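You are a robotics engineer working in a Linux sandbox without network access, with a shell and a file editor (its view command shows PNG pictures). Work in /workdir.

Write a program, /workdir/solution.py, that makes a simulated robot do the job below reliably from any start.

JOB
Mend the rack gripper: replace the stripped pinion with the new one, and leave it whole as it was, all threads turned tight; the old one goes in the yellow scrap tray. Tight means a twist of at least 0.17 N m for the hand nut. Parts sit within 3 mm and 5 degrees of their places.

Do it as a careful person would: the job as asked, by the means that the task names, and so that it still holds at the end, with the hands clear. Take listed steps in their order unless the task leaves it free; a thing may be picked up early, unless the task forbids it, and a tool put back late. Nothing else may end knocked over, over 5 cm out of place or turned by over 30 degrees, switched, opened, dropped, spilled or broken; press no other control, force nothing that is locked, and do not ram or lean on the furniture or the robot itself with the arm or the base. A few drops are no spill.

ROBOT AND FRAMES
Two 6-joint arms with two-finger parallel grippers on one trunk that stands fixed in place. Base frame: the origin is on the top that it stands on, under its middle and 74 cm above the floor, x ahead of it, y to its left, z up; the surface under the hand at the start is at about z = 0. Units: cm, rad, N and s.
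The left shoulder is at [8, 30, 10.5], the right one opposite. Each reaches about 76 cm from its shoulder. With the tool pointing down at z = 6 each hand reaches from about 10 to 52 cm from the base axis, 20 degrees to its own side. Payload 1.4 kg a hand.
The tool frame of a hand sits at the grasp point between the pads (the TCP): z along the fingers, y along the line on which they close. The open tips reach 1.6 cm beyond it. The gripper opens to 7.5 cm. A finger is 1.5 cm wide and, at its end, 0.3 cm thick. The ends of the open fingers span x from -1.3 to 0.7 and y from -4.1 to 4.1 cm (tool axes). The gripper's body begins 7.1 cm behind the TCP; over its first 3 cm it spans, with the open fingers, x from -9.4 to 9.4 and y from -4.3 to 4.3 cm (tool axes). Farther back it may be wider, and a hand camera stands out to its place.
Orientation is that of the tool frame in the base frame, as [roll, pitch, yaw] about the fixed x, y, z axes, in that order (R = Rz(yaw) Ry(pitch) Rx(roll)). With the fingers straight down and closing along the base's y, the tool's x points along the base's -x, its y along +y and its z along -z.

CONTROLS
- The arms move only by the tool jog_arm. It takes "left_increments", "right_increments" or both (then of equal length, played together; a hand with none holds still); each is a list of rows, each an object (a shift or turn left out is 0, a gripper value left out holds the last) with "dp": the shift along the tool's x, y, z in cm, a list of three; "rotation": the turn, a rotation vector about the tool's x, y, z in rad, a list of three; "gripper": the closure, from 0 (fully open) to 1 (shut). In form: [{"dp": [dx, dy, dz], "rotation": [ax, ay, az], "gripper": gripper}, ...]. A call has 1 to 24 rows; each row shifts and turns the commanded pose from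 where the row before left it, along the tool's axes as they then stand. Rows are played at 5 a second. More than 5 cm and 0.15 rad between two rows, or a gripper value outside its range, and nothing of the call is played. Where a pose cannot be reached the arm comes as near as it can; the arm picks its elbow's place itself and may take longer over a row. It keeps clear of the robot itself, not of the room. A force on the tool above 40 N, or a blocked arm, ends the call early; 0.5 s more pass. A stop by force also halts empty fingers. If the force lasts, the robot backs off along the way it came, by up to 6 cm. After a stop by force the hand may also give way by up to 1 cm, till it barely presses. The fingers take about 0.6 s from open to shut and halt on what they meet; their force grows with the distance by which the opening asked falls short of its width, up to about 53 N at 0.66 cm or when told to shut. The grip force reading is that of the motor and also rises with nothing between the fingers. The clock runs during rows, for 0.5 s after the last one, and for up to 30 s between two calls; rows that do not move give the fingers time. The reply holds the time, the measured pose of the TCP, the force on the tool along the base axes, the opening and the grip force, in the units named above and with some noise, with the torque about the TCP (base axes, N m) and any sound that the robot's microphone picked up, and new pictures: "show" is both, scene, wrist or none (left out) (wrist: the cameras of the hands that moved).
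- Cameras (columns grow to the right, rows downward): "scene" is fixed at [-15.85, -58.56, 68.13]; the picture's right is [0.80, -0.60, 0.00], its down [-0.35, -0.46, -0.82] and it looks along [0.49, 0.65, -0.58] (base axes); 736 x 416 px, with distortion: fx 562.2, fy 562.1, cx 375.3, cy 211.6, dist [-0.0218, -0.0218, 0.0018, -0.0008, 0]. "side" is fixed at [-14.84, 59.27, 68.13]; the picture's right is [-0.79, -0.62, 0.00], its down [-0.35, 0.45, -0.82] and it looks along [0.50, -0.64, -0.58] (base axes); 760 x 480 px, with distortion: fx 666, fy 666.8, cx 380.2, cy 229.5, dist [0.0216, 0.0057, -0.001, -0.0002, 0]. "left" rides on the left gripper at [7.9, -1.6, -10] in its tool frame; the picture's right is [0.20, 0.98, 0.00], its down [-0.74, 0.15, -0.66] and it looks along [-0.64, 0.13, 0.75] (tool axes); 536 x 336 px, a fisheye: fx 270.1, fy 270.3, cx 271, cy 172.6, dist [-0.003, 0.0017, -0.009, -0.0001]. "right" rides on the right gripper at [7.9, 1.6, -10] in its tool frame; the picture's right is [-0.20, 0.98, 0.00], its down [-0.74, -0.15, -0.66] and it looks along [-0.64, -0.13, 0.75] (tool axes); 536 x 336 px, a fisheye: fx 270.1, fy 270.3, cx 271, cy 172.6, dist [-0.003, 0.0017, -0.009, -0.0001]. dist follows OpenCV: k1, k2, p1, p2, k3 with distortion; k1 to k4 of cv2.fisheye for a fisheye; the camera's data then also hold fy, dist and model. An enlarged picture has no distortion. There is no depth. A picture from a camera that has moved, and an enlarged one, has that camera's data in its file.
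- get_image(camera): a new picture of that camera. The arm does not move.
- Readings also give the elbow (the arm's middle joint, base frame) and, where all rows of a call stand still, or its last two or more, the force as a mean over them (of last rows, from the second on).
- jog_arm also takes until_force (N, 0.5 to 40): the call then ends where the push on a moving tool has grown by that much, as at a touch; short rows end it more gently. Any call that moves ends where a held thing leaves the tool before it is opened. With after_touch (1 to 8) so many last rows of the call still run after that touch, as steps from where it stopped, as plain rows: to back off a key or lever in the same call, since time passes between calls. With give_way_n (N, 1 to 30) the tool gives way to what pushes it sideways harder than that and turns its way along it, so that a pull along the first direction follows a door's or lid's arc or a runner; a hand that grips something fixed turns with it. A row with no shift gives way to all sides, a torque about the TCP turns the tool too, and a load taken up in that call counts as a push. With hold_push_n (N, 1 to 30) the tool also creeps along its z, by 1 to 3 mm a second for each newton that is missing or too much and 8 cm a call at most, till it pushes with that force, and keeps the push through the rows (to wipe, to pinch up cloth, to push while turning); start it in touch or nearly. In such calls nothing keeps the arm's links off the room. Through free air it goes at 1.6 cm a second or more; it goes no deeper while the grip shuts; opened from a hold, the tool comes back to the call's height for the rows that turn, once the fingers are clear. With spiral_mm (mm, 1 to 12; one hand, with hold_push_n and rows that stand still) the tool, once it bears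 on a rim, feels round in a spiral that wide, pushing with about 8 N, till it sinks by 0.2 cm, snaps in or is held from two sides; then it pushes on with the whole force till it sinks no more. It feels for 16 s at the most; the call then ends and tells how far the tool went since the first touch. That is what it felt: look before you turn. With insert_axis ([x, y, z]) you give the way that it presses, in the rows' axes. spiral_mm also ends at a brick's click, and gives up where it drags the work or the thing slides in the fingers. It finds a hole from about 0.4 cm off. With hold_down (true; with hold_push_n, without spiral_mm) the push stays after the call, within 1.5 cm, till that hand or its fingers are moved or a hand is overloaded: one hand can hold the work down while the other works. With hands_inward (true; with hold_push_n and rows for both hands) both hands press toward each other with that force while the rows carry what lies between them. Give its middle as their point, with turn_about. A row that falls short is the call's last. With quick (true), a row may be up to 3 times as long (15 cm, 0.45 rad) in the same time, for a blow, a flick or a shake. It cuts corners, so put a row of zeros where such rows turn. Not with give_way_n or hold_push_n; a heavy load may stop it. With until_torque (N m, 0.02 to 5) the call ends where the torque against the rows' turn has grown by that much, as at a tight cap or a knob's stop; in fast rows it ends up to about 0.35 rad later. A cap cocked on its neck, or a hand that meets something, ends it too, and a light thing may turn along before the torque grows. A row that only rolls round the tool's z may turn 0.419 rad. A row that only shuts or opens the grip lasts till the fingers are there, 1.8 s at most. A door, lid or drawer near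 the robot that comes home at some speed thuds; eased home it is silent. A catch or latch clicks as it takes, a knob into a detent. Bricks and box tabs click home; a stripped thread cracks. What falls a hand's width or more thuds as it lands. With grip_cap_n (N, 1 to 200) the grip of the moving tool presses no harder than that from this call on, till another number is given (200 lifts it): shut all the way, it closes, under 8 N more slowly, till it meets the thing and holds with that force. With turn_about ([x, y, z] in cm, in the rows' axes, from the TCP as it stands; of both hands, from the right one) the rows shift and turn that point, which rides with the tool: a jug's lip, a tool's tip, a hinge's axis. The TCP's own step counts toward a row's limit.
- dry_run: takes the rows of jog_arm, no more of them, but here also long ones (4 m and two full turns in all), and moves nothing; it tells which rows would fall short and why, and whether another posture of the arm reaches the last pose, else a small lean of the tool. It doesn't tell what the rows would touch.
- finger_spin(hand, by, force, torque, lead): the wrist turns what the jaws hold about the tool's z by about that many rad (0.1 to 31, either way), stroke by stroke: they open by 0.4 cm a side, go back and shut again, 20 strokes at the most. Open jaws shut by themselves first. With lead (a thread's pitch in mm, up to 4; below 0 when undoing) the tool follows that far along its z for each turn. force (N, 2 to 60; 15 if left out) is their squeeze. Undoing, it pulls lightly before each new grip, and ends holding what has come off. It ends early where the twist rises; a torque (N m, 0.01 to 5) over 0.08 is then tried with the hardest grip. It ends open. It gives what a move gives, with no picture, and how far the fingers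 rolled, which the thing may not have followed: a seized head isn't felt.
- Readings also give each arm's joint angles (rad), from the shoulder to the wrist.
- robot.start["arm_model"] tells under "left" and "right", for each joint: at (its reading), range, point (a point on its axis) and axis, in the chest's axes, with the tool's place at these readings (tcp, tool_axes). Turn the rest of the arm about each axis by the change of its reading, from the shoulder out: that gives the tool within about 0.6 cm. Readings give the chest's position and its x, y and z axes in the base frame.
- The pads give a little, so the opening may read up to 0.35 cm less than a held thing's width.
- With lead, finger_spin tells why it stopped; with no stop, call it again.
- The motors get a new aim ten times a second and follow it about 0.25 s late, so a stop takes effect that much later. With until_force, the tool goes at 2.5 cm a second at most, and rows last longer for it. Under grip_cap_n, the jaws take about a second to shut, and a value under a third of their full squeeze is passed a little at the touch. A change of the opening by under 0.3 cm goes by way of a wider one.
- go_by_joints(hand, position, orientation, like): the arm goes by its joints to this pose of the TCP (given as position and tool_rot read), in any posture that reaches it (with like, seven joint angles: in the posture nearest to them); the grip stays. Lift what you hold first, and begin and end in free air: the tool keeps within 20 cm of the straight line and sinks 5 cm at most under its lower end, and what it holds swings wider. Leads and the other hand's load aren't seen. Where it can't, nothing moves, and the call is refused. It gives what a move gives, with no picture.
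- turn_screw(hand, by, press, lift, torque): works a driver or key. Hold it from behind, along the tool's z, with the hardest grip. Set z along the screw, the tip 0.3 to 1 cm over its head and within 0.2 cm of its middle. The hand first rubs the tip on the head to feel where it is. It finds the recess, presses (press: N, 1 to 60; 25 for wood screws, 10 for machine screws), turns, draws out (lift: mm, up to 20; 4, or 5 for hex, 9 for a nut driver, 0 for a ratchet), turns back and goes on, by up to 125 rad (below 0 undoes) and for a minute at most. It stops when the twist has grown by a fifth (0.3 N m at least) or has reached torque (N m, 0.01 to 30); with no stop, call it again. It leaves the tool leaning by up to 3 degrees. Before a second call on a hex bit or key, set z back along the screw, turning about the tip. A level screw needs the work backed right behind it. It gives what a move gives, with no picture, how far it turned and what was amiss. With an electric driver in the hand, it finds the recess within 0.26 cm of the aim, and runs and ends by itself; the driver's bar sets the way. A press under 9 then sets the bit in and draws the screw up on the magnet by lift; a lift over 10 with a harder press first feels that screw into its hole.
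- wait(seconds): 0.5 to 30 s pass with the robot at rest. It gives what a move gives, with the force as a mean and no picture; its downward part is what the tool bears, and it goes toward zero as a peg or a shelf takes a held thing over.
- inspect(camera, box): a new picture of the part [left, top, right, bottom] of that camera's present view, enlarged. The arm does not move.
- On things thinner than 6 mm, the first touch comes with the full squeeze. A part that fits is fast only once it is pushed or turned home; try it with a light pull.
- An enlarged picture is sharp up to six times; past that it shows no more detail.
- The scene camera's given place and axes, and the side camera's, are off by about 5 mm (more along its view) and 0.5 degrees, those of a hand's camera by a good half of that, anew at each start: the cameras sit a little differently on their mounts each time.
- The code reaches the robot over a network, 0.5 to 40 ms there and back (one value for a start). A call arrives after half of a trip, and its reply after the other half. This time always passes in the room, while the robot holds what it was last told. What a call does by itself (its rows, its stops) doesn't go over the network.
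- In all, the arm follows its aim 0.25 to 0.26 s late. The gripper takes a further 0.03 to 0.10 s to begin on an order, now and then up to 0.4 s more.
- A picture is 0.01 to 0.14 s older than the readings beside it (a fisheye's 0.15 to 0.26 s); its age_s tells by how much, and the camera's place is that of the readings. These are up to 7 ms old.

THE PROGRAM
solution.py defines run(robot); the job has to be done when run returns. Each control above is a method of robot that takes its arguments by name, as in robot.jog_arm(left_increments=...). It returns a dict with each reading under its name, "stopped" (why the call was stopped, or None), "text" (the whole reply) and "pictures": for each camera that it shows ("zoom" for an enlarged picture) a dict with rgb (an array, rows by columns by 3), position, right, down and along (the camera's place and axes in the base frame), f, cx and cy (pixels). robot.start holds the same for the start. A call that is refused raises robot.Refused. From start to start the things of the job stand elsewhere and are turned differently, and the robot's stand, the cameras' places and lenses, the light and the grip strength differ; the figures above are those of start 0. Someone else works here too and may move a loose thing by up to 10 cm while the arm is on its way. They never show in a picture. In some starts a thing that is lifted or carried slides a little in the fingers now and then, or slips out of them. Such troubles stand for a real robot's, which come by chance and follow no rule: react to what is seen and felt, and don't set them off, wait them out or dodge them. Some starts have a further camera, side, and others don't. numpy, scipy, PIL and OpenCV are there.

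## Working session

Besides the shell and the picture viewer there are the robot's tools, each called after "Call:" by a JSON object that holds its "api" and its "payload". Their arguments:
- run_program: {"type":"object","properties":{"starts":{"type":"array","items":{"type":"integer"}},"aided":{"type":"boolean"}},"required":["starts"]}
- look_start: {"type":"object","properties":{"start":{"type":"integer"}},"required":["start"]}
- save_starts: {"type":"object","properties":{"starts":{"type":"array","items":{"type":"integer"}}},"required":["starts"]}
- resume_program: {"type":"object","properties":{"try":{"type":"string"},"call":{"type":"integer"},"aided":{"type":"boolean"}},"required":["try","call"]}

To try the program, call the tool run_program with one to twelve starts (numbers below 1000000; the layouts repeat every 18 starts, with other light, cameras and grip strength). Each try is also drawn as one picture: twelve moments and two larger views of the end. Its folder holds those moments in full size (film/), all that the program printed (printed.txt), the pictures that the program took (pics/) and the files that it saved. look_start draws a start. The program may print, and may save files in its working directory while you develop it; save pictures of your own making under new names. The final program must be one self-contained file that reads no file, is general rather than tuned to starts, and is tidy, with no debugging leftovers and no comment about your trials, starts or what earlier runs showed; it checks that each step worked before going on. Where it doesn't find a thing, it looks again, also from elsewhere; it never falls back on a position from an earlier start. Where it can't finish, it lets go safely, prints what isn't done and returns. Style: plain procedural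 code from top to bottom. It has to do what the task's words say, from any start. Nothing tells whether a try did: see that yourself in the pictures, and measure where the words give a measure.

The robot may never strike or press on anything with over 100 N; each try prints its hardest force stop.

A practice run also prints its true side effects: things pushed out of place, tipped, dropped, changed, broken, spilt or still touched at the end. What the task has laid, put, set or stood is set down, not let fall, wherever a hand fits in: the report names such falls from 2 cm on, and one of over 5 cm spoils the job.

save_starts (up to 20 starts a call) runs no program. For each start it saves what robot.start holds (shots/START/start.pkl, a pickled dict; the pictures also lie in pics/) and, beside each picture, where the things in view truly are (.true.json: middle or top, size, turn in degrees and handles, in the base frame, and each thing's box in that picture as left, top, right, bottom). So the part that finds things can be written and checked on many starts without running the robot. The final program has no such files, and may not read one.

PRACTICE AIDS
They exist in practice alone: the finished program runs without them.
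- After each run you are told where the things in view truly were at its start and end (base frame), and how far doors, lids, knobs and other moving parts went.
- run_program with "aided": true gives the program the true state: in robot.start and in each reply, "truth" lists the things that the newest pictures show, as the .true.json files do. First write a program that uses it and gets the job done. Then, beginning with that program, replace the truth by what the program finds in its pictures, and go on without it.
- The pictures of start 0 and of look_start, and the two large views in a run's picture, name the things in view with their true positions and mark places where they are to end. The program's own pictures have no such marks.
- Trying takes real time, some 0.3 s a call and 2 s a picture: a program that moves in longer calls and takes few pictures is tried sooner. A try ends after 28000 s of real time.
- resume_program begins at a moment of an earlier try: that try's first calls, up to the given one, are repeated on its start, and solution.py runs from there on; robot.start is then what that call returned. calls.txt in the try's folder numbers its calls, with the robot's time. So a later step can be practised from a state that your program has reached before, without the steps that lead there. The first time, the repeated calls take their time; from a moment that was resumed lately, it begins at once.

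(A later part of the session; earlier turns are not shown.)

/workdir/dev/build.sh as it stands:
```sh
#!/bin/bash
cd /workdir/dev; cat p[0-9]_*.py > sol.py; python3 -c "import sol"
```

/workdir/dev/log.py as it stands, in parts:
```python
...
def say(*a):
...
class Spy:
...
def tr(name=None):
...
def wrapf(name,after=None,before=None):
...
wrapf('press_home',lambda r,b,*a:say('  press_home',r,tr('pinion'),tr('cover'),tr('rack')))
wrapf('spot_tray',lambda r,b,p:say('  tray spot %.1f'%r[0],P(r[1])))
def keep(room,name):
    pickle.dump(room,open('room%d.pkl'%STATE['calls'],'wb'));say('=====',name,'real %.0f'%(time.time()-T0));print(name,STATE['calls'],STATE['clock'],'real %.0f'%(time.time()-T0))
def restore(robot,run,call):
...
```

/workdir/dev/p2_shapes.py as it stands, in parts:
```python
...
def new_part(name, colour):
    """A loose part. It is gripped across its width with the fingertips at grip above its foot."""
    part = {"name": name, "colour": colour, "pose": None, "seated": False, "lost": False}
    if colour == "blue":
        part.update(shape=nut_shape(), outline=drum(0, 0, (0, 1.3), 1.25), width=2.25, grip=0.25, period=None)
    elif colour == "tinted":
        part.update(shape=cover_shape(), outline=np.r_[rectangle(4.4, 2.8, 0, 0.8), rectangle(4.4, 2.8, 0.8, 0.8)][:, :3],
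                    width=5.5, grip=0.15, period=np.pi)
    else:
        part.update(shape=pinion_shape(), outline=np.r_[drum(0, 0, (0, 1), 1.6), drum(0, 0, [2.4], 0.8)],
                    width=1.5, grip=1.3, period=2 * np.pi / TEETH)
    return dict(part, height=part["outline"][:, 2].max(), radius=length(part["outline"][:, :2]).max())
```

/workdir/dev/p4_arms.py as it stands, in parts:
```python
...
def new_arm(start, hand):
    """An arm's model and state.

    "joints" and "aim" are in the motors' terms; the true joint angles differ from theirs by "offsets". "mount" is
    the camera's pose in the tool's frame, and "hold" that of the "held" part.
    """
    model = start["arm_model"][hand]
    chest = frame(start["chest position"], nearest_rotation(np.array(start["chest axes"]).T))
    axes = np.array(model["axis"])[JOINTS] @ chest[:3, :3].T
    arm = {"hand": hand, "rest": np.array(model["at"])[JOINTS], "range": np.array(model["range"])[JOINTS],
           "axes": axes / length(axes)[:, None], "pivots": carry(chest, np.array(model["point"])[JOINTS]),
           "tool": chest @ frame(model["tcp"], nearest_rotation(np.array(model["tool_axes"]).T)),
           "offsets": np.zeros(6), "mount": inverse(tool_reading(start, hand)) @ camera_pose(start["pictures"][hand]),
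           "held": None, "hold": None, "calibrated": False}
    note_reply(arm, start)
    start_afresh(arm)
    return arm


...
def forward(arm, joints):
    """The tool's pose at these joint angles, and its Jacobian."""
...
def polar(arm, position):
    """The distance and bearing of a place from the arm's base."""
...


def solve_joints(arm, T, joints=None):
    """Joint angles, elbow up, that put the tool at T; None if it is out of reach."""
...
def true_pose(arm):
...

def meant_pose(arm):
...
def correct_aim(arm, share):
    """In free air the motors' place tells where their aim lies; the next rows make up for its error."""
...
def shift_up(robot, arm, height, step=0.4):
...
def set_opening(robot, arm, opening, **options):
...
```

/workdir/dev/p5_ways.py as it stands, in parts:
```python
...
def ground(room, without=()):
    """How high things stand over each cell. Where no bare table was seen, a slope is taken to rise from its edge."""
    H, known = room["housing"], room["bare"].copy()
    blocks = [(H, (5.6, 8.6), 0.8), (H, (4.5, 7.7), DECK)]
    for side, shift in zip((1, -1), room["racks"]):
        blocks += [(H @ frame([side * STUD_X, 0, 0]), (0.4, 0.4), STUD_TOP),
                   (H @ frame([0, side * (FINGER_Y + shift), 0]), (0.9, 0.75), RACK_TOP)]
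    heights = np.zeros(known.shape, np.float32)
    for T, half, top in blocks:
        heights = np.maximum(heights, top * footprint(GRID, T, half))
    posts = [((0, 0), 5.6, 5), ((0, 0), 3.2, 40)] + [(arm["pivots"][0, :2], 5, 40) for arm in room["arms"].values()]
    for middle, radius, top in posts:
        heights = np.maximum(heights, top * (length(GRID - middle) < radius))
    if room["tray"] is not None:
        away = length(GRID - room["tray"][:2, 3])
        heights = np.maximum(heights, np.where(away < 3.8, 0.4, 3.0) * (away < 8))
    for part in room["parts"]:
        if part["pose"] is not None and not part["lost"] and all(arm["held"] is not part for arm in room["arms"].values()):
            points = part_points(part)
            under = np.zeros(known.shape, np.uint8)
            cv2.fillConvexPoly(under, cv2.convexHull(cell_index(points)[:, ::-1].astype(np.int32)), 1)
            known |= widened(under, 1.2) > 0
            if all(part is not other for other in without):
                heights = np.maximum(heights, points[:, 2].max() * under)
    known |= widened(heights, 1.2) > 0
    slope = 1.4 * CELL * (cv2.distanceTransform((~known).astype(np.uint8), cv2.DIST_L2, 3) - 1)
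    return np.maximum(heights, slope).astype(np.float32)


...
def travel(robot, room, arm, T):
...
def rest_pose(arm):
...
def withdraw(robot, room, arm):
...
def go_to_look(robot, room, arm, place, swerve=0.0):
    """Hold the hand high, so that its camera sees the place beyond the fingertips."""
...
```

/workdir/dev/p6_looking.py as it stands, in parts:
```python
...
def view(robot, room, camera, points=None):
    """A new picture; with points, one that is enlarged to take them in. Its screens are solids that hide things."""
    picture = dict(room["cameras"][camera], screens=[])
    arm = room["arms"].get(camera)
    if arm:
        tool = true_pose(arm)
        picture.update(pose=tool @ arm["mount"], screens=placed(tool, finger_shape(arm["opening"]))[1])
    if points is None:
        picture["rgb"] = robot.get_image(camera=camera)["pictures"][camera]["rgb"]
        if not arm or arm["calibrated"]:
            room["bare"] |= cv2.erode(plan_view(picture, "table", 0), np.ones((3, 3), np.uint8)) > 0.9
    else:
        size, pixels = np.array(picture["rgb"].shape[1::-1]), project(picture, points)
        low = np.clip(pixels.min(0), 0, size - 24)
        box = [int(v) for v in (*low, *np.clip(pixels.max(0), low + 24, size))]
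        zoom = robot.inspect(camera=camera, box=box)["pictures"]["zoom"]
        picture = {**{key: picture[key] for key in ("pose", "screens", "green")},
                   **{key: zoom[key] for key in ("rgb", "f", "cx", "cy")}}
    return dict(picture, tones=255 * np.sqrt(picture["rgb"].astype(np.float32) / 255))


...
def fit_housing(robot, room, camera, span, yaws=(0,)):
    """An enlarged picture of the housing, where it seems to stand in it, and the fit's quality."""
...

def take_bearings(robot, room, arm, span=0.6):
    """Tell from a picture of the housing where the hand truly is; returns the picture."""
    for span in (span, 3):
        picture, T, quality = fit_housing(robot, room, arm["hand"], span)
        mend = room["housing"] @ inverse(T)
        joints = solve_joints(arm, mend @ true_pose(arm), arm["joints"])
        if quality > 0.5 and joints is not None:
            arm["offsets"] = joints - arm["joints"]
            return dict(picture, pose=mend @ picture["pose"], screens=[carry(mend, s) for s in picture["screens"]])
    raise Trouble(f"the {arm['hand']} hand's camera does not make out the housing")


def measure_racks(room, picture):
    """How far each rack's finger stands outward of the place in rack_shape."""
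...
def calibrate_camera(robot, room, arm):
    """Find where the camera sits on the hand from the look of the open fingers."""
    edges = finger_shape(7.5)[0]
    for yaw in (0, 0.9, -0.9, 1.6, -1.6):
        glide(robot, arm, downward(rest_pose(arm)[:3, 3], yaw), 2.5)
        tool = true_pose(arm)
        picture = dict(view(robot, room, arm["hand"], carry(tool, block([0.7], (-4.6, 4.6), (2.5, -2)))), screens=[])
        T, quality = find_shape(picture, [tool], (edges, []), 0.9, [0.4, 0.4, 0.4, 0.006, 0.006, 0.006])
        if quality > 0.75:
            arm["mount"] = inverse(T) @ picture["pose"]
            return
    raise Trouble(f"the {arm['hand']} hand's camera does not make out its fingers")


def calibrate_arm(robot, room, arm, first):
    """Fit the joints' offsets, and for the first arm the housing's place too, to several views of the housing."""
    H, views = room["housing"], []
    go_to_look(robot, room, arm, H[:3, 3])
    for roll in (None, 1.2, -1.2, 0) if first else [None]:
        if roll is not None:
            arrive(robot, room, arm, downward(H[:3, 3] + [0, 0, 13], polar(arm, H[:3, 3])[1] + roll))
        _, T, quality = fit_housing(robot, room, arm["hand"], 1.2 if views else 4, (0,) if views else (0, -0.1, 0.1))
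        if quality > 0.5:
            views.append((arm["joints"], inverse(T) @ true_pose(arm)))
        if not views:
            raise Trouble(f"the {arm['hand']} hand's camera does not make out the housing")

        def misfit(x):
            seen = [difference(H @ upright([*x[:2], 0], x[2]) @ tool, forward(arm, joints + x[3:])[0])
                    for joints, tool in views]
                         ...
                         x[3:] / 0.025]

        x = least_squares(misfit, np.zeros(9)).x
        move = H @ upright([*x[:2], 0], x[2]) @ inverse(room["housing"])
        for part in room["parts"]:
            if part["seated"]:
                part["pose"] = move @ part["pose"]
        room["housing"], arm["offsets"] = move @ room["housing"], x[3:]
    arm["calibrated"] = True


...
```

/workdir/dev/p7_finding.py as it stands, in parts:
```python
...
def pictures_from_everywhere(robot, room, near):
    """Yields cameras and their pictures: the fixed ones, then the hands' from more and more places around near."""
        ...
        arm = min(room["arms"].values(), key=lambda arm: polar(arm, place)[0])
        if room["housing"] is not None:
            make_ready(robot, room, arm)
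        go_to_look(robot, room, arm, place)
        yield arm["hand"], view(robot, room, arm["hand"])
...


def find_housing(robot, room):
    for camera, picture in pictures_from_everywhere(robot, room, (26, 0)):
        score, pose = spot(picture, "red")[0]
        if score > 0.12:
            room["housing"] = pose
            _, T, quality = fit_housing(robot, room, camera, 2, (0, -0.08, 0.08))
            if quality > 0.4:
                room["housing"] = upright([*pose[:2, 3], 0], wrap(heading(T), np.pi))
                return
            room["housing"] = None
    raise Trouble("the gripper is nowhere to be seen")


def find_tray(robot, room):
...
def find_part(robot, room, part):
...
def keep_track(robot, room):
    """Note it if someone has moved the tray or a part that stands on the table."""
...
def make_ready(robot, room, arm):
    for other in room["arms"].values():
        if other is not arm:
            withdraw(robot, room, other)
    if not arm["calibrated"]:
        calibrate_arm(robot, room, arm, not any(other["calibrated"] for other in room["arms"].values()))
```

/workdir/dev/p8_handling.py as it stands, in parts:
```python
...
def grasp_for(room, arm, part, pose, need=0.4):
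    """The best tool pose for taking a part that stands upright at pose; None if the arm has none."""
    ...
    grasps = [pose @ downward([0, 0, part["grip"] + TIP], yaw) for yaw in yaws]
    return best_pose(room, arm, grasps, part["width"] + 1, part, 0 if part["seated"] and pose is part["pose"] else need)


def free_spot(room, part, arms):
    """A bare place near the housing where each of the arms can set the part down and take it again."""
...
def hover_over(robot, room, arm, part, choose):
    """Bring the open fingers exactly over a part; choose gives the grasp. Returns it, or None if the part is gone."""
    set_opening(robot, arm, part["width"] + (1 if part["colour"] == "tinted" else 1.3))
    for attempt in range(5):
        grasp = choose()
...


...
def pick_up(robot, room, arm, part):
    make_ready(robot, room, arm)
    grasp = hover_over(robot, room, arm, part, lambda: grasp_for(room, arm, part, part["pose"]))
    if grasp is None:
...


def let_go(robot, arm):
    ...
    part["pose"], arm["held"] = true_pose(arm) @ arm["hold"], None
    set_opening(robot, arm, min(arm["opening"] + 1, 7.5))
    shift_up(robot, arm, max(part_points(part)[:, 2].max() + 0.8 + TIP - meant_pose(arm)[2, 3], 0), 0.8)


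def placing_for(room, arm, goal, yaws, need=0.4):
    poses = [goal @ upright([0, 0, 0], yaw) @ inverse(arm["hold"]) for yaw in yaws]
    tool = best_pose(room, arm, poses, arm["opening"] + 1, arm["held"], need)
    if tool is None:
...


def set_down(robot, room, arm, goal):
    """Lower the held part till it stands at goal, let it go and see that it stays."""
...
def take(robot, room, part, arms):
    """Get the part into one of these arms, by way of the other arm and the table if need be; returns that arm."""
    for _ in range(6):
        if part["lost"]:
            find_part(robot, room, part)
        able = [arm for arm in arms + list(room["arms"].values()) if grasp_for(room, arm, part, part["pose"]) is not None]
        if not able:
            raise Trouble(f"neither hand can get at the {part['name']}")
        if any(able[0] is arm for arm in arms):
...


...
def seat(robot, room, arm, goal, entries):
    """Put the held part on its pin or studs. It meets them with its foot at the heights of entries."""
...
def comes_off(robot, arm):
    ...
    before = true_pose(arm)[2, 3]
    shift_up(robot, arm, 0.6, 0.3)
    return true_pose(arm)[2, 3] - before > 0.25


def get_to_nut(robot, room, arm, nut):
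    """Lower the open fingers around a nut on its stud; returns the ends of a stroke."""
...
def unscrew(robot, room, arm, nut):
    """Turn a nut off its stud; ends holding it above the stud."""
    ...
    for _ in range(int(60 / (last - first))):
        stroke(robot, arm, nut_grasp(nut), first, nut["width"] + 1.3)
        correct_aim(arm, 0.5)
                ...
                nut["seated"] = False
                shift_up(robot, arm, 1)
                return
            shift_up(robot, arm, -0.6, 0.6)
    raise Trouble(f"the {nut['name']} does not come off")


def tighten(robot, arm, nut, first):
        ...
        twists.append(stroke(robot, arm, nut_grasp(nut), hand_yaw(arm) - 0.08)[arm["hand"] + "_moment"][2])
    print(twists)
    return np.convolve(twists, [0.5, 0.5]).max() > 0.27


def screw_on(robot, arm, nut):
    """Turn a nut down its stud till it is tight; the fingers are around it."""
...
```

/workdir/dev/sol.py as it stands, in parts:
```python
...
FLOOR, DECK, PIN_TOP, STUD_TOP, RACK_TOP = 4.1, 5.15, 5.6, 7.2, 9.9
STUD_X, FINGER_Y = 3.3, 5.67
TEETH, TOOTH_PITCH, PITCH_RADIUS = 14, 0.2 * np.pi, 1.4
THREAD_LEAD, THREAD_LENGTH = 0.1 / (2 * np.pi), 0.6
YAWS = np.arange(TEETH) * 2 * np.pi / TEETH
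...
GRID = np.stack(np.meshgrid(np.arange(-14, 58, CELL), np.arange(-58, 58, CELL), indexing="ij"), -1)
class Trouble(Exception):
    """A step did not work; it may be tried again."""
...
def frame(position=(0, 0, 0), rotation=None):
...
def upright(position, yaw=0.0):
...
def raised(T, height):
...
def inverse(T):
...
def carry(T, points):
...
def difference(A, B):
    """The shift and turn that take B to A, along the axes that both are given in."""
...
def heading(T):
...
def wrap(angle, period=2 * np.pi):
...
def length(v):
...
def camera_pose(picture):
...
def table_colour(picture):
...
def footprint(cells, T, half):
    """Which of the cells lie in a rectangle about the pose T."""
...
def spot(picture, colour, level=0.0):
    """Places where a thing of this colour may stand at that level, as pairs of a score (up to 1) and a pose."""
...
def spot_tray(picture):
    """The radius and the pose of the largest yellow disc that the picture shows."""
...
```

```bash
cd /workdir; grep -n -B3 -A1 "RACKS" runs/017_start4/log.txt | cut -c1-200 | head -80; grep "press_home\|STOPPED\|sight\|hold\|TEXT" runs/017_start4/log.txt | cut -c1-200; python3 mont.py v/a.png 3 540 runs/017_start1/f255.jpg runs/017_start1/f266.jpg runs/017_start1/f264.jpg runs/017_start3/f114.jpg runs/017_start3/f076.jpg runs/017_start1/f210.jpg
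```

```text
1:  1     2 RACKS [29.7, 6.8, 7.0] y-90 t0; [28.3, 3.2, 7.0] y90 t0
2-  1     2     glide left [25.  31.5 15. ] y-0.0 t0.0 err [ 0.1   0.02  0.18  0.09 -0.52  0.03] F[2.3, -0.3, 1.1] Mz0.04 o7.5 g0.1
--
119-129   273     arrive right [28.77  4.98  8.8 ] y-25.3 t0.0 err [ 0.07 -0.02  0.18  0.22 -0.22  0.11]
120-130   273   bearings q0.89 [0.08 0.05 0.1  0.13 0.28 0.19] err [ 0.07 -0.02  0.18  0.22 -0.22  0.11]
121-131   275     glide right [28.77  4.98  7.  ] y-25.3 t0.0 err [-0.01 -0.09 -0.09 -0.21  0.08  0.01] F[1.5, 2.2, -0.5] Mz0.0 o2.8 g0.0
122:132   276 RACKS [29.7, 6.7, 7.0] y-90 t0; [28.3, 3.3, 7.0] y90 t0
123-133   278     glide right [28.77  4.98 10.8 ] y-25.3 t0.0 err [-0.02 -0.2  -0.1  -0.47  0.21 -0.68] F[-1.8, -1.9, -1.3] Mz0.0 o1.4 g36.0
--
154-166   328   bearings q0.82 [ 0.01  0.01  0.04  0.04 -0.02 -0.13] err [ 0.01 -0.05  0.18 -0.34 -0.19  0.01]
155-167   328   hold True q0.97 [ 0.   -0.   -0.    0.05  0.01 -0.07] [28.81  4.93  6.32] y0.3 t0.4 true [29.1, 5.0, 7.5] y-116 t1
156-168   330     glide left [28.79  4.96  7.82] y-0.6 t0.1 err [-0.03 -0.03 -0.04 -0.23 -0.04 -0.1 ] F[-1.1, -1.0, 1.2] Mz-0.03 o1.4 g36.6
157:169   331 RACKS [29.7, 6.8, 7.0] y-90 t0; [28.3, 3.3, 7.0] y90 t0
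158-169   331     glide left [28.79  4.96  7.37] y-0.6 t0.1 err [-0.04 -0.03  0.04 -0.35 -0.09 -0.05] F[-0.7, -0.7, 0.6] Mz0.05 o1.4 g35.8
--
190-203   374     glide left [28.84  4.97  6.48] y0.1 t0.8 err [-0.01 -0.05  0.34 -0.    0.13 -0.01] F[1.1, -0.7, 3.7] Mz0.02 o5.5 g47.8
191-203   374   press_home True [29.0, 5.0, 5.3] y-116 t0; [21.1, -19.0, 1.6] y-95 t0 [29.1, 5.1, 5.6] y-90 t1 [29.7, 6.8, 7.0] y-90 t0; [28.3, 3.3, 7.0] y90 t0
192-204   375     glide left [28.84  4.97  6.77] y0.1 t0.8 err [-0.01 -0.05  0.1  -0.    0.07 -0.01] F[1.4, -1.5, 3.2] Mz0.01 o5.5 g47.8
193:205   376 RACKS [29.7, 7.0, 7.0] y-90 t0; [28.3, 3.1, 7.0] y90 t0
194-206   378     glide left [28.84  4.97  8.45] y0.1 t0.8 err [-0.12  0.18 -0.31  0.4   0.36 -0.01] F[0.9, -0.1, -1.3] Mz0.0 o6.5 g0.0
--
214-226   414     stroke err [ 0.05  0.07  0.05 -0.09 -0.14 -0.08] F[2.3, -0.5, 1.3] Mz-0.02 o3.52 g0.1 [18.4, 4.6, 0.7] y-28 t0; [32.3, 5.0, 7.1] y-95 t0
215-227   418     stroke err [-0.22 -0.02  0.13 -0.34  0.65  0.55] F[0.8, -1.7, 2.3] Mz0.03 o2.36 g50.5 [18.4, 4.6, 0.7] y-28 t0; [32.3, 5.0, 7.1] y27 t0
216-228   421     stroke err [ 0.03  0.05 -0.02  0.04 -0.17  0.09] F[1.0, -0.6, -0.4] Mz-0.01 o3.56 g0.1 [18.4, 4.6, 0.7] y-28 t0; [32.3, 5.0, 7.1] y27 t0
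217:229   425 RACKS [29.8, 7.0, 7.0] y-90 t0; [28.3, 3.1, 7.0] y90 t0
218-229   425     stroke err [-0.18 -0.01  0.08  0.03  0.47  0.55] F[0.5, -1.3, 2.3] Mz0.04 o2.36 g49.7 [18.4, 4.6, 0.7] y-28 t0; [32.3, 5.0, 7.0] y149 t0
219-230   429     stroke err [-0.04  0.01  0.11  0.07 -0.   -0.2 ] F[1.3, -0.3, 0.6] Mz0.02 o3.56 g0.0 [18.4, 4.6, 0.7] y-28 t0; [32.3, 5.0, 7.0] y149 t0
220:231   433 RACKS [29.8, 7.0, 7.0] y-90 t0; [28.3, 3.2, 7.0] y90 t0
221-231   433     stroke err [-0.12  0.01  0.21 -0.41  0.09  0.3 ] F[0.8, -2.0, 2.6] Mz0.07 o2.2 g46.9 [18.4, 4.6, 0.7] y-28 t0; [32.3, 5.0, 6.9] y-94 t0
 12     4   sight scene new pinion True q0.96 [32.63 19.84  0.03] y-8.5 t0.0 true [33.2, 19.6, 1.2] y-124 t0
 58   119   sight left near nut True q0.94 [18.   4.4  0.2] y-153.8 t0.0 true [18.4, 4.6, 0.7] y-28 t0; [32.3, 5.0, 6.6] y-90 t0
 98   218   sight left far nut True q0.92 [17.74 10.72  0.08] y103.3 t0.0 true [18.4, 4.6, 0.7] y-28 t0; [18.2, 10.8, 0.7] y-133 t0
115   244   sight left cover True q0.86 [ 8.41 10.71  0.09] y-0.0 t0.0 true [8.8, 10.8, 0.4] y-90 t0
143   294   sight right stripped pinion True q0.83 [ 20.7  -19.09  -0.07] y-4.1 t0.0 true [21.1, -19.0, 1.6] y-95 t0
147   304   sight left new pinion True q0.92 [32.74 19.66 -0.07] y-8.4 t0.0 true [33.2, 19.6, 1.2] y-124 t0
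149   307   sight left new pinion True q0.97 [32.77 19.65 -0.06] y-8.3 t0.0 true [33.2, 19.6, 1.2] y-124 t0
156   317   hold True q0.99 [ 0.07  0.03 -0.03 -0.21  0.21 -0.7 ] [28.78  4.88  6.1 ] y1.3 t0.5 true [29.1, 5.0, 7.2] y-115 t0
159   320   hold True q0.96 [ 0.   -0.   -0.    0.01  0.03 -0.03] [28.67  5.02  5.9 ] y0.3 t0.4 true [29.0, 5.1, 7.1] y-116 t0
162   322   hold True q0.94 [-0.   -0.    0.    0.02 -0.01 -0.03] [28.74  4.99  6.2 ] y0.4 t0.3 true [29.0, 5.1, 7.3] y-116 t1
163   324   press_home False [29.2, 5.1, 7.0] y-116 t1; [21.1, -19.0, 1.6] y-95 t0 [8.8, 10.8, 0.4] y-90 t0 [29.7, 6.7, 7.0] y-90 t0; [28.3, 3.3, 7.0] y90 t0
167   328   hold True q0.97 [ 0.   -0.   -0.    0.05  0.01 -0.07] [28.81  4.93  6.32] y0.3 t0.4 true [29.1, 5.0, 7.5] y-116 t1
170   332   press_home True [29.0, 5.0, 5.3] y-116 t1; [21.1, -19.0, 1.6] y-95 t0 [8.8, 10.8, 0.4] y-90 t0 [29.7, 6.8, 7.0] y-90 t0; [28.3, 3.3, 7.0] y90 t0
177   344   sight left cover True q0.82 [ 8.57 10.65  0.2 ] y0.3 t0.0 true [8.8, 10.8, 0.4] y-90 t0
179   346   sight left cover True q0.92 [ 8.6  10.68  0.16] y0.2 t0.0 true [8.8, 10.8, 0.4] y-90 t0
186   356   hold True q0.92 [ 0.05  0.03 -0.01 -0.73 -0.68 -0.11] [28.82  5.08  7.56] y0.8 t0.8 true [29.1, 5.2, 7.9] y-90 t0
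189   359   hold True q0.91 [-0.   -0.    0.01  0.03  0.04 -0.  ] [28.69  5.07  7.72] y0.4 t0.3 true [29.0, 5.2, 8.1] y-90 t1
192   361   hold True q0.92 [-0.    0.    0.    0.03 -0.01  0.03] [28.79  5.04  7.57] y0.2 t0.1 true [29.0, 5.1, 8.0] y-90 t1
193   363   press_home False [29.0, 5.0, 5.3] y-116 t0; [21.1, -19.0, 1.6] y-95 t0 [29.1, 5.2, 7.6] y-90 t1 [29.7, 6.8, 7.0] y-90 t0; [28.3, 3.3, 7.0] y90 t0
197   367   hold True q0.90 [ 0.   -0.   -0.    0.01  0.01  0.  ] [28.82  4.92  7.83] y0.6 t0.2 true [29.1, 5.0, 8.2] y-90 t1
200   370   hold True q0.89 [-0.    0.    0.   -0.01 -0.01 -0.  ] [28.77  4.97  7.77] y0.4 t0.2 true [29.0, 5.1, 8.2] y-90 t1
203   374   press_home True [29.0, 5.0, 5.3] y-116 t0; [21.1, -19.0, 1.6] y-95 t0 [29.1, 5.1, 5.6] y-90 t1 [29.7, 6.8, 7.0] y-90 t0; [28.3, 3.3, 7.0] y90 t0
209   383   sight left far nut True q0.97 [17.95 10.65  0.17] y103.3 t0.0 true [18.4, 4.6, 0.7] y-28 t0; [18.2, 10.8, 0.7] y-133 t0
211   385   sight left far nut True q0.90 [17.92 10.68  0.19] y100.4 t0.0 true [18.4, 4.6, 0.7] y-28 t0; [18.2, 10.8, 0.7] y-133 t0
217   394   hold True q0.91 [ 0.    0.04  0.04 -0.5   0.63 -0.01] [32.11  5.17  7.45] y103.1 t0.5 true [18.4, 4.6, 0.7] y-28 t0; [32.3, 5.2, 8.1] y-131 t0
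220   397   hold True q0.85 [ 0.   -0.   -0.   -0.02 -0.   -0.01] [32.03  4.97  7.52] y103.2 t0.1 true [18.4, 4.6, 0.7] y-28 t0; [32.2, 5.0, 8.2] y-131 t0
222   400   press_home True [29.0, 5.0, 5.3] y-110 t0; [21.1, -19.0, 1.6] y-95 t0 [29.1, 5.1, 5.6] y-90 t0 [29.7, 7.0, 7.0] y-90 t0; [28.3, 3.1, 7.0] y90 t0
241   470 STOPPED stopped in row 12 (left hand): the torque grew by the amount asked; the commanded pose is now the measured one
248   480   sight left near nut True q0.85 [18.17  4.49  0.06] y-154.8 t0.0 true [18.4, 4.6, 0.7] y-28 t0; [32.3, 5.0, 6.6] y-155 t0
250   482   sight left near nut True q0.86 [18.17  4.51  0.1 ] y-151.5 t0.0 true [18.4, 4.6, 0.7] y-28 t0; [32.3, 5.0, 6.6] y-155 t0
252   484   sight left near nut True q0.86 [18.17  4.5   0.06] y-151.7 t0.0 true [18.4, 4.6, 0.7] y-28 t0; [32.3, 5.0, 6.6] y-155 t0
258   492   hold True q0.89 [-0.02  0.03  0.01  0.27 -0.03 -0.  ] [25.49  4.94  7.86] y-153.8 t0.9 true [25.7, 5.0, 8.4] y-36 t0; [32.3, 5.0, 6.6] y-155 t0
260   496   press_home True [29.0, 5.0, 5.3] y-111 t0; [21.1, -19.0, 1.6] y-95 t0 [29.1, 5.1, 5.6] y-90 t0 [29.8, 7.0, 7.0] y-90 t0; [28.3, 3.2, 7.0] y90 t0
279   570 STOPPED stopped in row 14 (left hand): the torque grew by the amount asked; the commanded pose is now the measured one
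```

View /workdir/v/a.png

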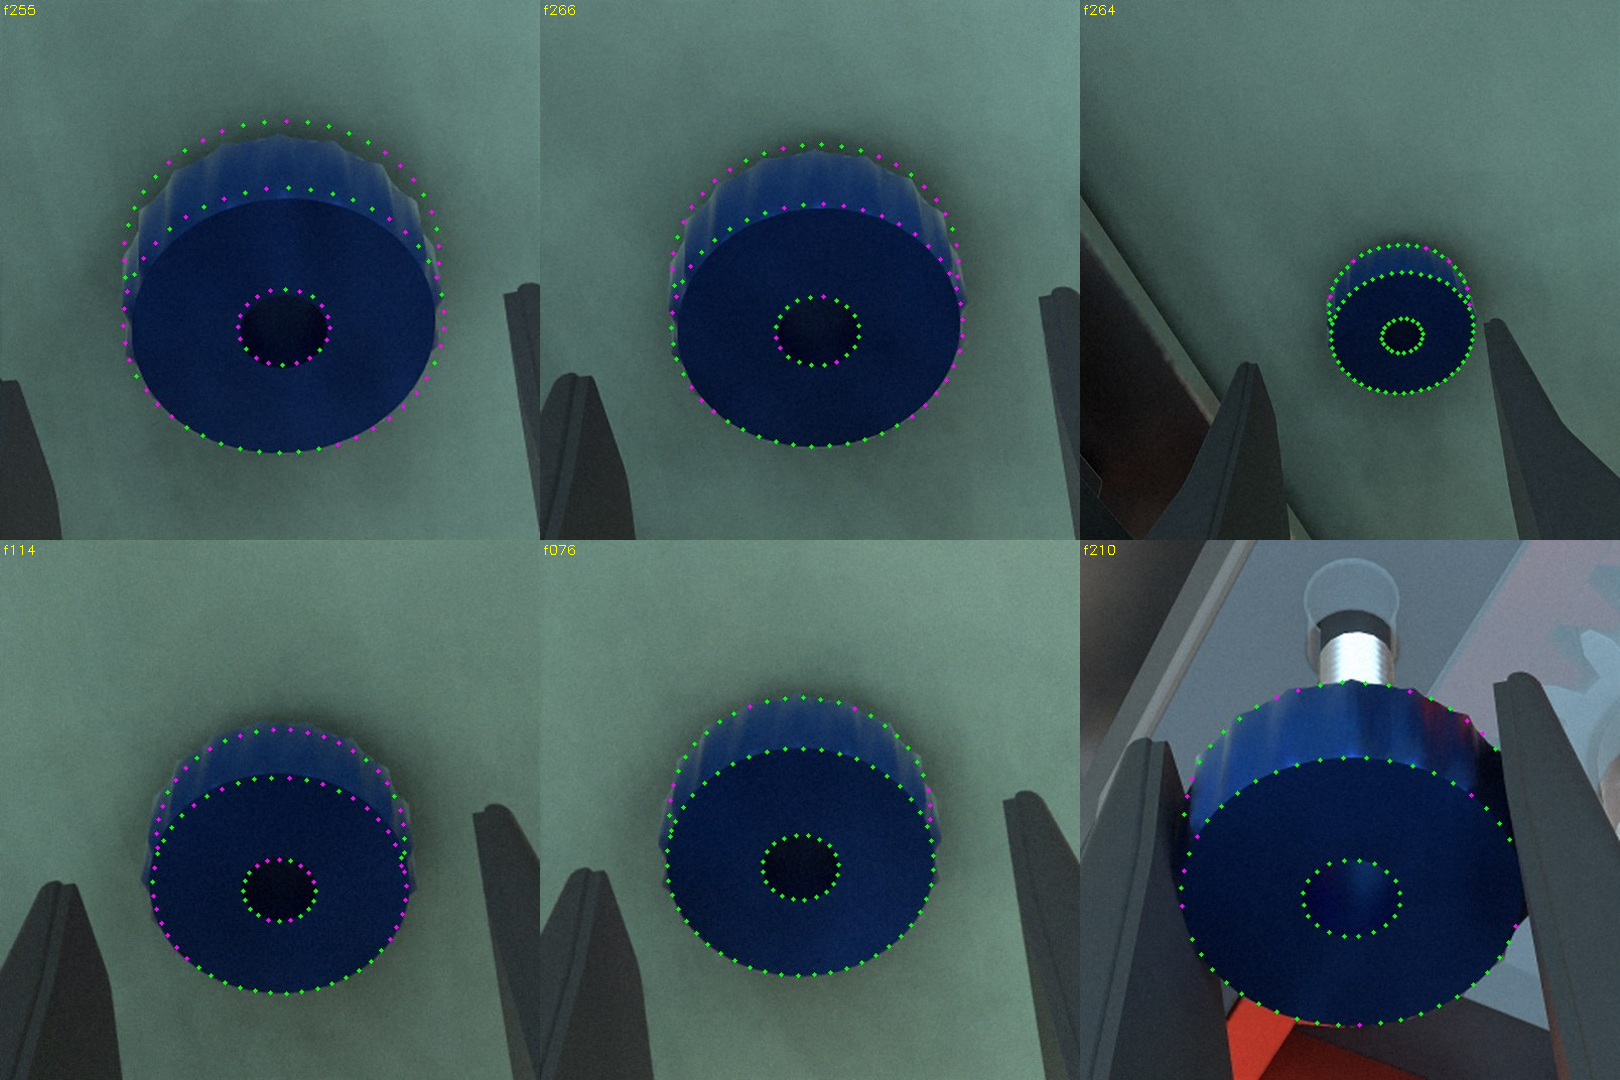

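```bash
cd /workdir; ls runs/017_start0/pics; python3 mont.py v/a.png 2 760 runs/017_start0/pics/*scene*.png runs/017_start0/pics/*side*.png
```

```text
000_left.json
000_left.png
000_right.json
000_right.png
000_scene.json
000_scene.png
000_side.json
000_side.png
002_zoom.json
002_zoom.png
004_zoom.json
004_zoom.png
005_scene.json
005_scene.png
006_side.json
006_side.png
```

View /workdir/v/a.png

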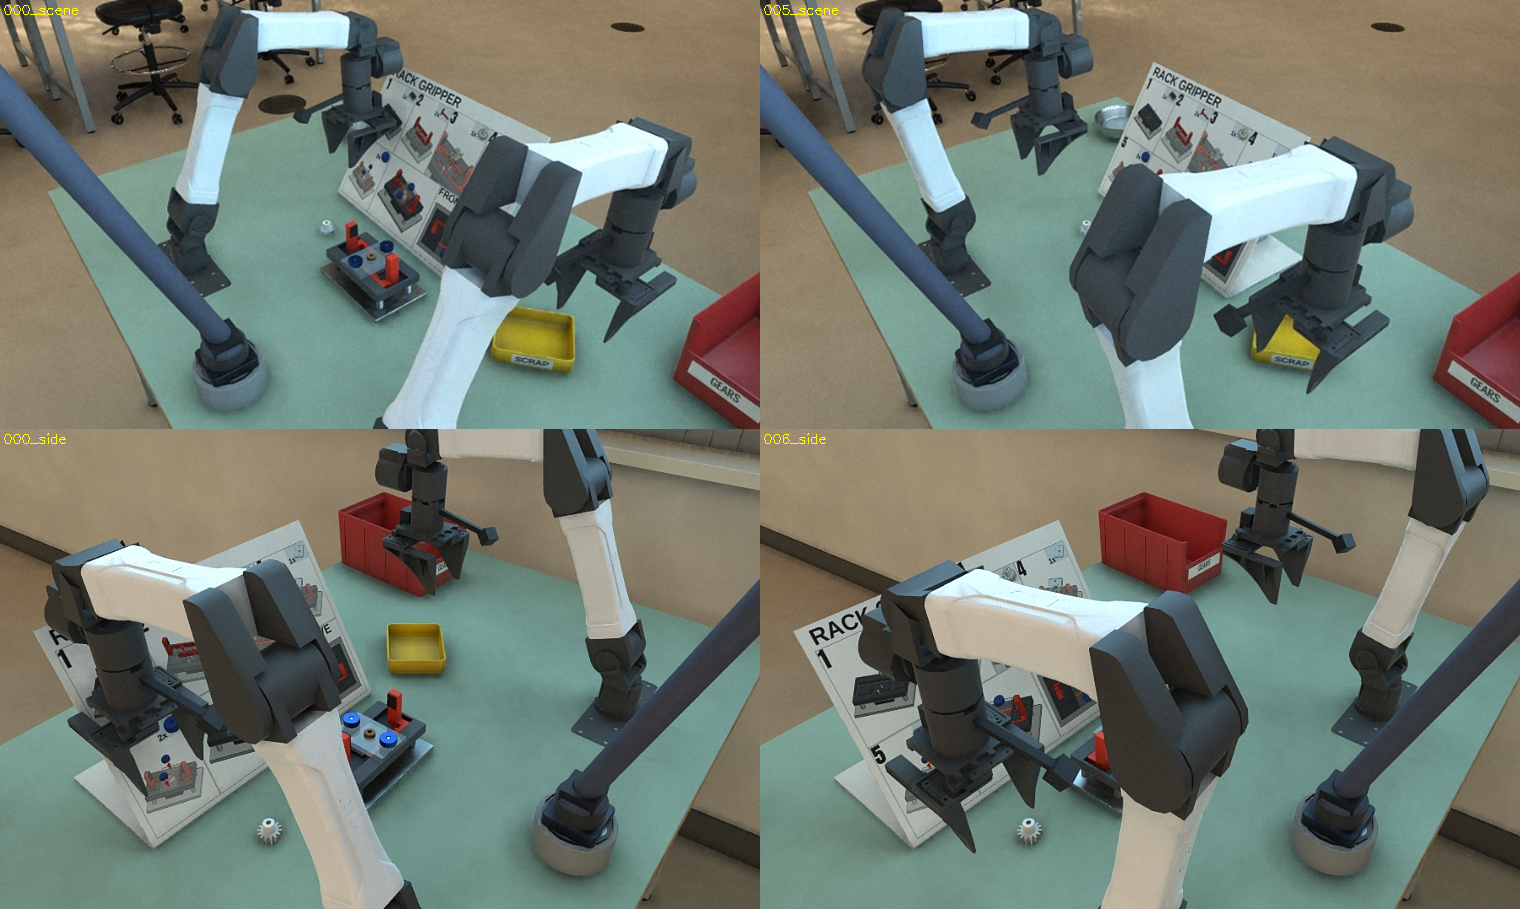

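```bash
cd /workdir; python3 - <<'E'
def sub(p,*pairs):
    s=open('dev/'+p).read()
    for a,b in pairs:
        assert s.count(a)==1,(p,a,s.count(a))
        s=s.replace(a,b)
    open('dev/'+p,'w').write(s)
open('dev/ed.py','w').write('''def sub(p,*pairs):
    s=open('/workdir/dev/'+p).read()
    for a,b in pairs:
        assert s.count(a)==1,(p,a,s.count(a))
        s=s.replace(a,b)
    open('/workdir/dev/'+p,'w').write(s)
''')
sub('p4_arms.py',('''"held": None, "hold": None, "calibrated": False}''','''"held": None, "hold": None, "mounted": False, "calibrated": False}'''))
sub('p5_ways.py',('''    H, known = room["housing"], room["bare"].copy()
    blocks = [(H, (5.6, 8.6), 0.8), (H, (4.5, 7.7), DECK)]
    for side, shift in zip((1, -1), room["racks"]):
        blocks += [(H @ frame([side * STUD_X, 0, 0]), (0.4, 0.4), STUD_TOP),
                   (H @ frame([0, side * (FINGER_Y + shift), 0]), (0.9, 0.75), RACK_TOP)]
    heights = np.zeros(known.shape, np.float32)
    for T, half, top in blocks:
        heights = np.maximum(heights, top * footprint(GRID, T, half))
''','''    H, known = room["housing"], room["bare"].copy()
    heights = np.zeros(known.shape, np.float32)
    blocks = [((0, 0), (5.6, 8.6), 0.8), ((0, 0), (4.5, 7.7), DECK)]
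    for side, shift in zip((1, -1), room["racks"]):
        blocks += [((side * STUD_X, 0), (0.4, 0.4), STUD_TOP), ((0, side * (FINGER_Y + shift)), (0.9, 0.75), RACK_TOP)]
    for middle, half, top in blocks if H is not None else ():
        heights = np.maximum(heights, top * footprint(GRID, H @ frame([*middle, 0]), half))
'''))
sub('p6_looking.py',('''        picture = {**{key: picture[key] for key in ("pose", "screens", "green")},
                   **{key: zoom[key] for key in ("rgb", "f", "cx", "cy")}}
''','''        shrink = min(1, 75 * length(points.mean(0) - picture["pose"][:3, 3]) / zoom["f"])
        picture = {"rgb": cv2.resize(zoom["rgb"], None, fx=shrink, fy=shrink, interpolation=cv2.INTER_AREA),
                   "f": shrink * zoom["f"], **{key: shrink * (zoom[key] + 0.5) - 0.5 for key in ("cx", "cy")},
                   **{key: picture[key] for key in ("pose", "screens", "green")}}
'''),
('''def take_bearings(robot, room, arm, span=0.6):
    """Tell from a picture of the housing where the hand truly is; returns the picture."""
    for span in (span, 3):
        picture, T, quality = fit_housing(robot, room, arm["hand"], span)
        mend = room["housing"] @ inverse(T)
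        joints = solve_joints(arm, mend @ true_pose(arm), arm["joints"])
        if quality > 0.5 and joints is not None:
            arm["offsets"] = joints - arm["joints"]
            return dict(picture, pose=mend @ picture["pose"], screens=[carry(mend, s) for s in picture["screens"]])
    raise Trouble(f"the {arm['hand']} hand's camera does not make out the housing")
''','''def note_housing(room, pose):
    """The housing stands level on the table at this pose, with the parts that sit on it."""
    pose = upright([*pose[:2, 3], 0], heading(pose))
    for part in room["parts"]:
        if part["seated"]:
            part["pose"] = pose @ inverse(room["housing"]) @ part["pose"]
    room["housing"] = pose


def take_bearings(robot, room, arm, span=0.6):
    """Tell from a picture of the housing where the hand truly is, or that the housing has moved; returns the picture."""
    for span, yaws in ((span, [0]), (3, (0, -0.1, 0.1))):
        picture, T, quality = fit_housing(robot, room, arm["hand"], span, yaws)
        if quality > 0.5:
            change = difference(T, room["housing"])
            if length(change[:2]) > 0.8 or abs(change[5]) > 0.04:
                note_housing(room, T)
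            mend = room["housing"] @ inverse(T)
            arm["offsets"] += np.linalg.solve(forward(arm, arm["joints"] + arm["offsets"])[1],
                                              difference(mend @ true_pose(arm), true_pose(arm)))
            return dict(picture, pose=mend @ picture["pose"], screens=[carry(mend, s) for s in picture["screens"]])
    room["housing lost"] = True
    raise Trouble(f"the {arm['hand']} hand's camera does not make out the housing")
'''),
('''            arm["mount"] = inverse(T) @ picture["pose"]
''','''            arm.update(mount=inverse(T) @ picture["pose"], mounted=True)
'''),
('''        if not views:
            raise''','''        if not views:
            room["housing lost"] = True
            raise'''),
('''        move = H @ upright([*x[:2], 0], x[2]) @ inverse(room["housing"])
        for part in room["parts"]:
            if part["seated"]:
                part["pose"] = move @ part["pose"]
        room["housing"], arm["offsets"] = move @ room["housing"], x[3:]
''','''        note_housing(room, H @ upright([*x[:2], 0], x[2]))
        arm["offsets"] = x[3:]
'''))
sub('p7_finding.py',('''        if room["housing"] is not None:
            make_ready(robot, room, arm)
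        go_to_look''','''        make_ready(robot, room, arm)
        go_to_look'''),
('''    for camera, picture in pictures_from_everywhere(robot, room, (26, 0)):
        score, pose = spot(picture, "red")[0]
        if score > 0.12:
            room["housing"] = pose
            _, T, quality = fit_housing(robot, room, camera, 2, (0, -0.08, 0.08))
            if quality > 0.4:
                room["housing"] = upright([*pose[:2, 3], 0], wrap(heading(T), np.pi))
                return
            room["housing"] = None
''','''    before = room["housing"]
    for camera, picture in pictures_from_everywhere(robot, room, before[:2, 3]):
        score, pose = spot(picture, "red")[0]
        if score > 0.1:
            note_housing(room, upright(pose[:3, 3], heading(before) + wrap(heading(pose) - heading(before), np.pi)))
            _, T, quality = fit_housing(robot, room, camera, 2, (0, -0.08, 0.08))
            note_housing(room, upright(pose[:3, 3], heading(T)) if quality > 0.4 else before)
            if quality > 0.4:
                room["housing lost"] = False
                return
'''),
('''        if other is not arm:
            withdraw(robot, room, other)
    if not arm["calibrated"]:
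''','''        if not other["mounted"]:
            calibrate_camera(robot, room, other)
        elif other is not arm:
            withdraw(robot, room, other)
    if not arm["calibrated"] and not room["housing lost"]:
'''))
sub('p5_ways.py',('for middle, half, top in blocks if H is not None else ():','for middle, half, top in blocks:'))
sub('p2_shapes.py',('width=2.25, grip=0.25, period=None)','width=2.25, gape=3.55, grip=0.25, period=None)'),
('width=5.5, grip=0.15','width=5.5, gape=6.25, grip=0.15'),('width=1.5, grip=1.3','width=1.5, gape=2.8, grip=1.3'),
('''"""A loose part. It is gripped across its width with the fingertips at grip above its foot."""''',
'''"""A loose part. The fingers open to its gape and grip it across its width, with their tips at grip above its foot."""'''))
s=open('dev/p8_handling.py').read()
s=s.replace('nut["width"] + 1.3','nut["gape"]').replace('part["width"] + (1 if part["colour"] == "tinted" else 1.3)','part["gape"]').replace('part["width"] + 1, part','part["gape"], part')
s=s.replace('min(arm["opening"] + 1, 7.5)','part["gape"]').replace('arm["opening"] + 1, arm["held"]','arm["held"]["gape"], arm["held"]').replace("    print(twists)\n","")
open('dev/p8_handling.py','w').write(s)
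sub('p8_handling.py',('''    shift_up(robot, arm, 0.6, 0.3)
    return true_pose(arm)[2, 3] - before > 0.25
''','''    for least in (0.08, 0.45):
        shift_up(robot, arm, 0.55, 0.3)
        if true_pose(arm)[2, 3] - before < least:
            return False
    return True
'''),
('''                shift_up(robot, arm, 1)
                return
            shift_up(robot, arm, -0.6, 0.6)
''','''                return shift_up(robot, arm, 0.5)
'''),
('''    for _ in range(6):
        if part["lost"]:
''','''    for _ in range(6):
        for arm in arms:
            if arm["held"] is part:
                return arm
        if part["lost"]:
'''))
E
cat > dev/p9_job.py <<'E'
# ---------------------------------------------------------------- the job

def new_room(start):
    """What is known of the room; until the housing is seen, it is supposed to stand between the arms."""
    arms = {hand: new_arm(start, hand) for hand in ("left", "right")}
    H = frame(sum(rest_pose(arm)[:3, 3] for arm in arms.values()) * [0.5, 0.5, 0])
    parts = [dict(new_part(name, colour), pose=H @ frame([x, 0, z]), seated=True) for name, colour, x, z in (
        ("near nut", "blue", -STUD_X, DECK + 0.8), ("far nut", "blue", STUD_X, DECK + 0.8),
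        ("cover", "tinted", 0, DECK), ("stripped pinion", "brown", 0, FLOOR))]
    return {"arms": arms, "housing": H, "housing lost": True, "racks": [0.0, 0.0], "tray": None,
            "parts": parts + [dict(new_part("new pinion", "white"), pose=H, lost=True)],
            "cameras": {name: dict(picture, pose=camera_pose(picture), green=table_colour(picture))
                        for name, picture in start["pictures"].items()},
            "bare": np.zeros(GRID.shape[:2], bool)}


def worker(room):
    return min(room["arms"].values(), key=lambda arm: polar(arm, room["housing"][:3, 3])[0] - 2 * arm["calibrated"])


def survey(robot, room, new_pinion):
    """Find the things of the job and calibrate the hand that will work on the housing."""
    find_tray(robot, room)
    find_part(robot, room, new_pinion)
    arm = worker(room)
    make_ready(robot, room, arm)
    go_to_look(robot, room, arm, room["housing"][:3, 3])
    view(robot, room, arm["hand"])
    measure_racks(room, take_bearings(robot, room, arm))
    room["rack places"] = list(room["racks"])


def take_off(robot, room, part):
    """Take a nut or the cover off the housing and set it down on the table."""
    arm = worker(room)
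    keep_track(robot, room)
    place = free_spot(room, part, [arm])
    if part["seated"] and part["colour"] == "blue":
        unscrew(robot, room, arm, part)
    else:
        take(robot, room, part, [arm])
    set_down(robot, room, arm, place)


def scrap(robot, room, part):
    keep_track(robot, room)
    if room["tray"] is None:
        find_tray(robot, room)
    able = [arm for arm in sorted(room["arms"].values(), key=lambda arm: polar(arm, part["pose"][:3, 3])[0])
            if grasp_for(room, arm, part, room["tray"]) is not None]
    if not able:
        raise Trouble("neither hand reaches into the tray")
    arm = take(robot, room, part, able)
    for _ in range(3):
        travel(robot, room, arm, raised(placing_for(room, arm, room["tray"], YAWS), 7))
        radius, pose = spot_tray(view(robot, room, arm["hand"]))
        if radius < 1.5:
            break
        room["tray"] = pose
        if radius > 3.4:
            return set_down(robot, room, arm, pose)
    room["tray"] = None
    raise Trouble("the tray is not where it was")


def fit_pinion(robot, room, part):
    arm = take(robot, room, part, [worker(room)])
    goal = room["housing"] @ upright([0, 0, FLOOR], np.mean(room["racks"]) / PITCH_RADIUS)
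    seat(robot, room, arm, goal, (PIN_TOP, DECK))
    let_go(robot, arm)
    part.update(pose=goal, seated=True)


def fit_cover(robot, room, part):
    arm = take(robot, room, part, [worker(room)])
    goal = room["housing"] @ frame([0, 0, DECK])
    seat(robot, room, arm, goal, (STUD_TOP, FLOOR + 2.4))
    let_go(robot, arm)
    part.update(pose=goal, seated=True)


def fit_nut(robot, room, nut):
    arm = worker(room)
    if nut["seated"]:
        get_to_nut(robot, room, arm, nut)
    else:
        take(robot, room, nut, [arm])
        goal = room["housing"] @ frame([STUD_X if nut["name"] == "far nut" else -STUD_X, 0, DECK + 0.8 + THREAD_LENGTH])
        seat(robot, room, arm, goal, [STUD_TOP])
        nut.update(pose=goal, seated=True)
        arm["held"] = None
    screw_on(robot, arm, nut)
    set_opening(robot, arm, nut["gape"])
    shift_up(robot, arm, 2.5, 0.8)


def stand_back(robot, room):
    """Lift the hands straight up from whatever they are at."""
    for arm in room["arms"].values():
        if arm["held"] is None and arm["opening"] < 6:
            set_opening(robot, arm, min(arm["opening"] + 0.8, 6.25))
        if meant_pose(arm)[2, 3] < 12.5:
            shift_up(robot, arm, 13 - meant_pose(arm)[2, 3], 1)
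            correct_aim(arm, 0.7)


def attempt(robot, room, step, part):
    """Do a step, trying it again after trouble; tells whether it was done."""
    for tries in range(6):
        try:
            if tries:
                stand_back(robot, room)
            if room["housing lost"]:
                find_housing(robot, room)
            step(robot, room, part)
            return True
        except (Trouble, robot.Refused) as trouble:
            print("Trouble:", trouble)
    return False


def run(robot):
    room = new_room(robot.start)
    near, far, cover, old, new = room["parts"]
    steps = [("find the", survey, new), ("take off the", take_off, near), ("take off the", take_off, far),
             ("take off the", take_off, cover), ("scrap the", scrap, old), ("fit the", fit_pinion, new),
             ("fit the", fit_cover, cover), ("screw on the", fit_nut, far), ("screw on the", fit_nut, near)]
    while steps and attempt(robot, room, *steps[0][1:]):
        steps.pop(0)
    for arm in room["arms"].values():
        withdraw(robot, room, arm)
    print("Not done: " + ", ".join(f"{words} {part['name']}" for words, _, part in steps) if steps else "Done.")
E
bash dev/build.sh
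python3 - <<'E'
import sys;sys.path.insert(0,'/workdir/dev')
from ed import sub
sub('log.py',('''def keep(''','''_attempt=sol.attempt
def attempt(robot,room,step,part):
    def logged(*a):
        try:step(*a)
        except Exception as e:
            say('!!!!!',repr(e),'| nuts',tr('hand nut'),'| cover',tr('gear cover'),'| old',tr('stripped'),'| new',tr('new pinion'),'| tray',tr('scrap tray'),'| H',tr('housing'));keep(room,'trouble');raise
    r=_attempt(robot,room,logged,part);keep(room,step.__name__+' '+part['name']);return r
sol.attempt=attempt
def keep('''),
(";print(name,STATE['calls'],STATE['clock'],'real %.0f'%(time.time()-T0))",""),
("wrapf('spot_tray'","wrapf('tighten',lambda r,b,*a:say('  tighten',r))\nwrapf('spot_tray'"))
E
cat > solution.py <<'E'
import sys; sys.path.insert(0,'/workdir/dev')
from log import *
def run(robot):
    try:sol.run(Spy(robot))
    except Exception:traceback.print_exc(file=sys.stdout)
E
cp solution.py dev/drive_full.py
```

```text
(no output)
```

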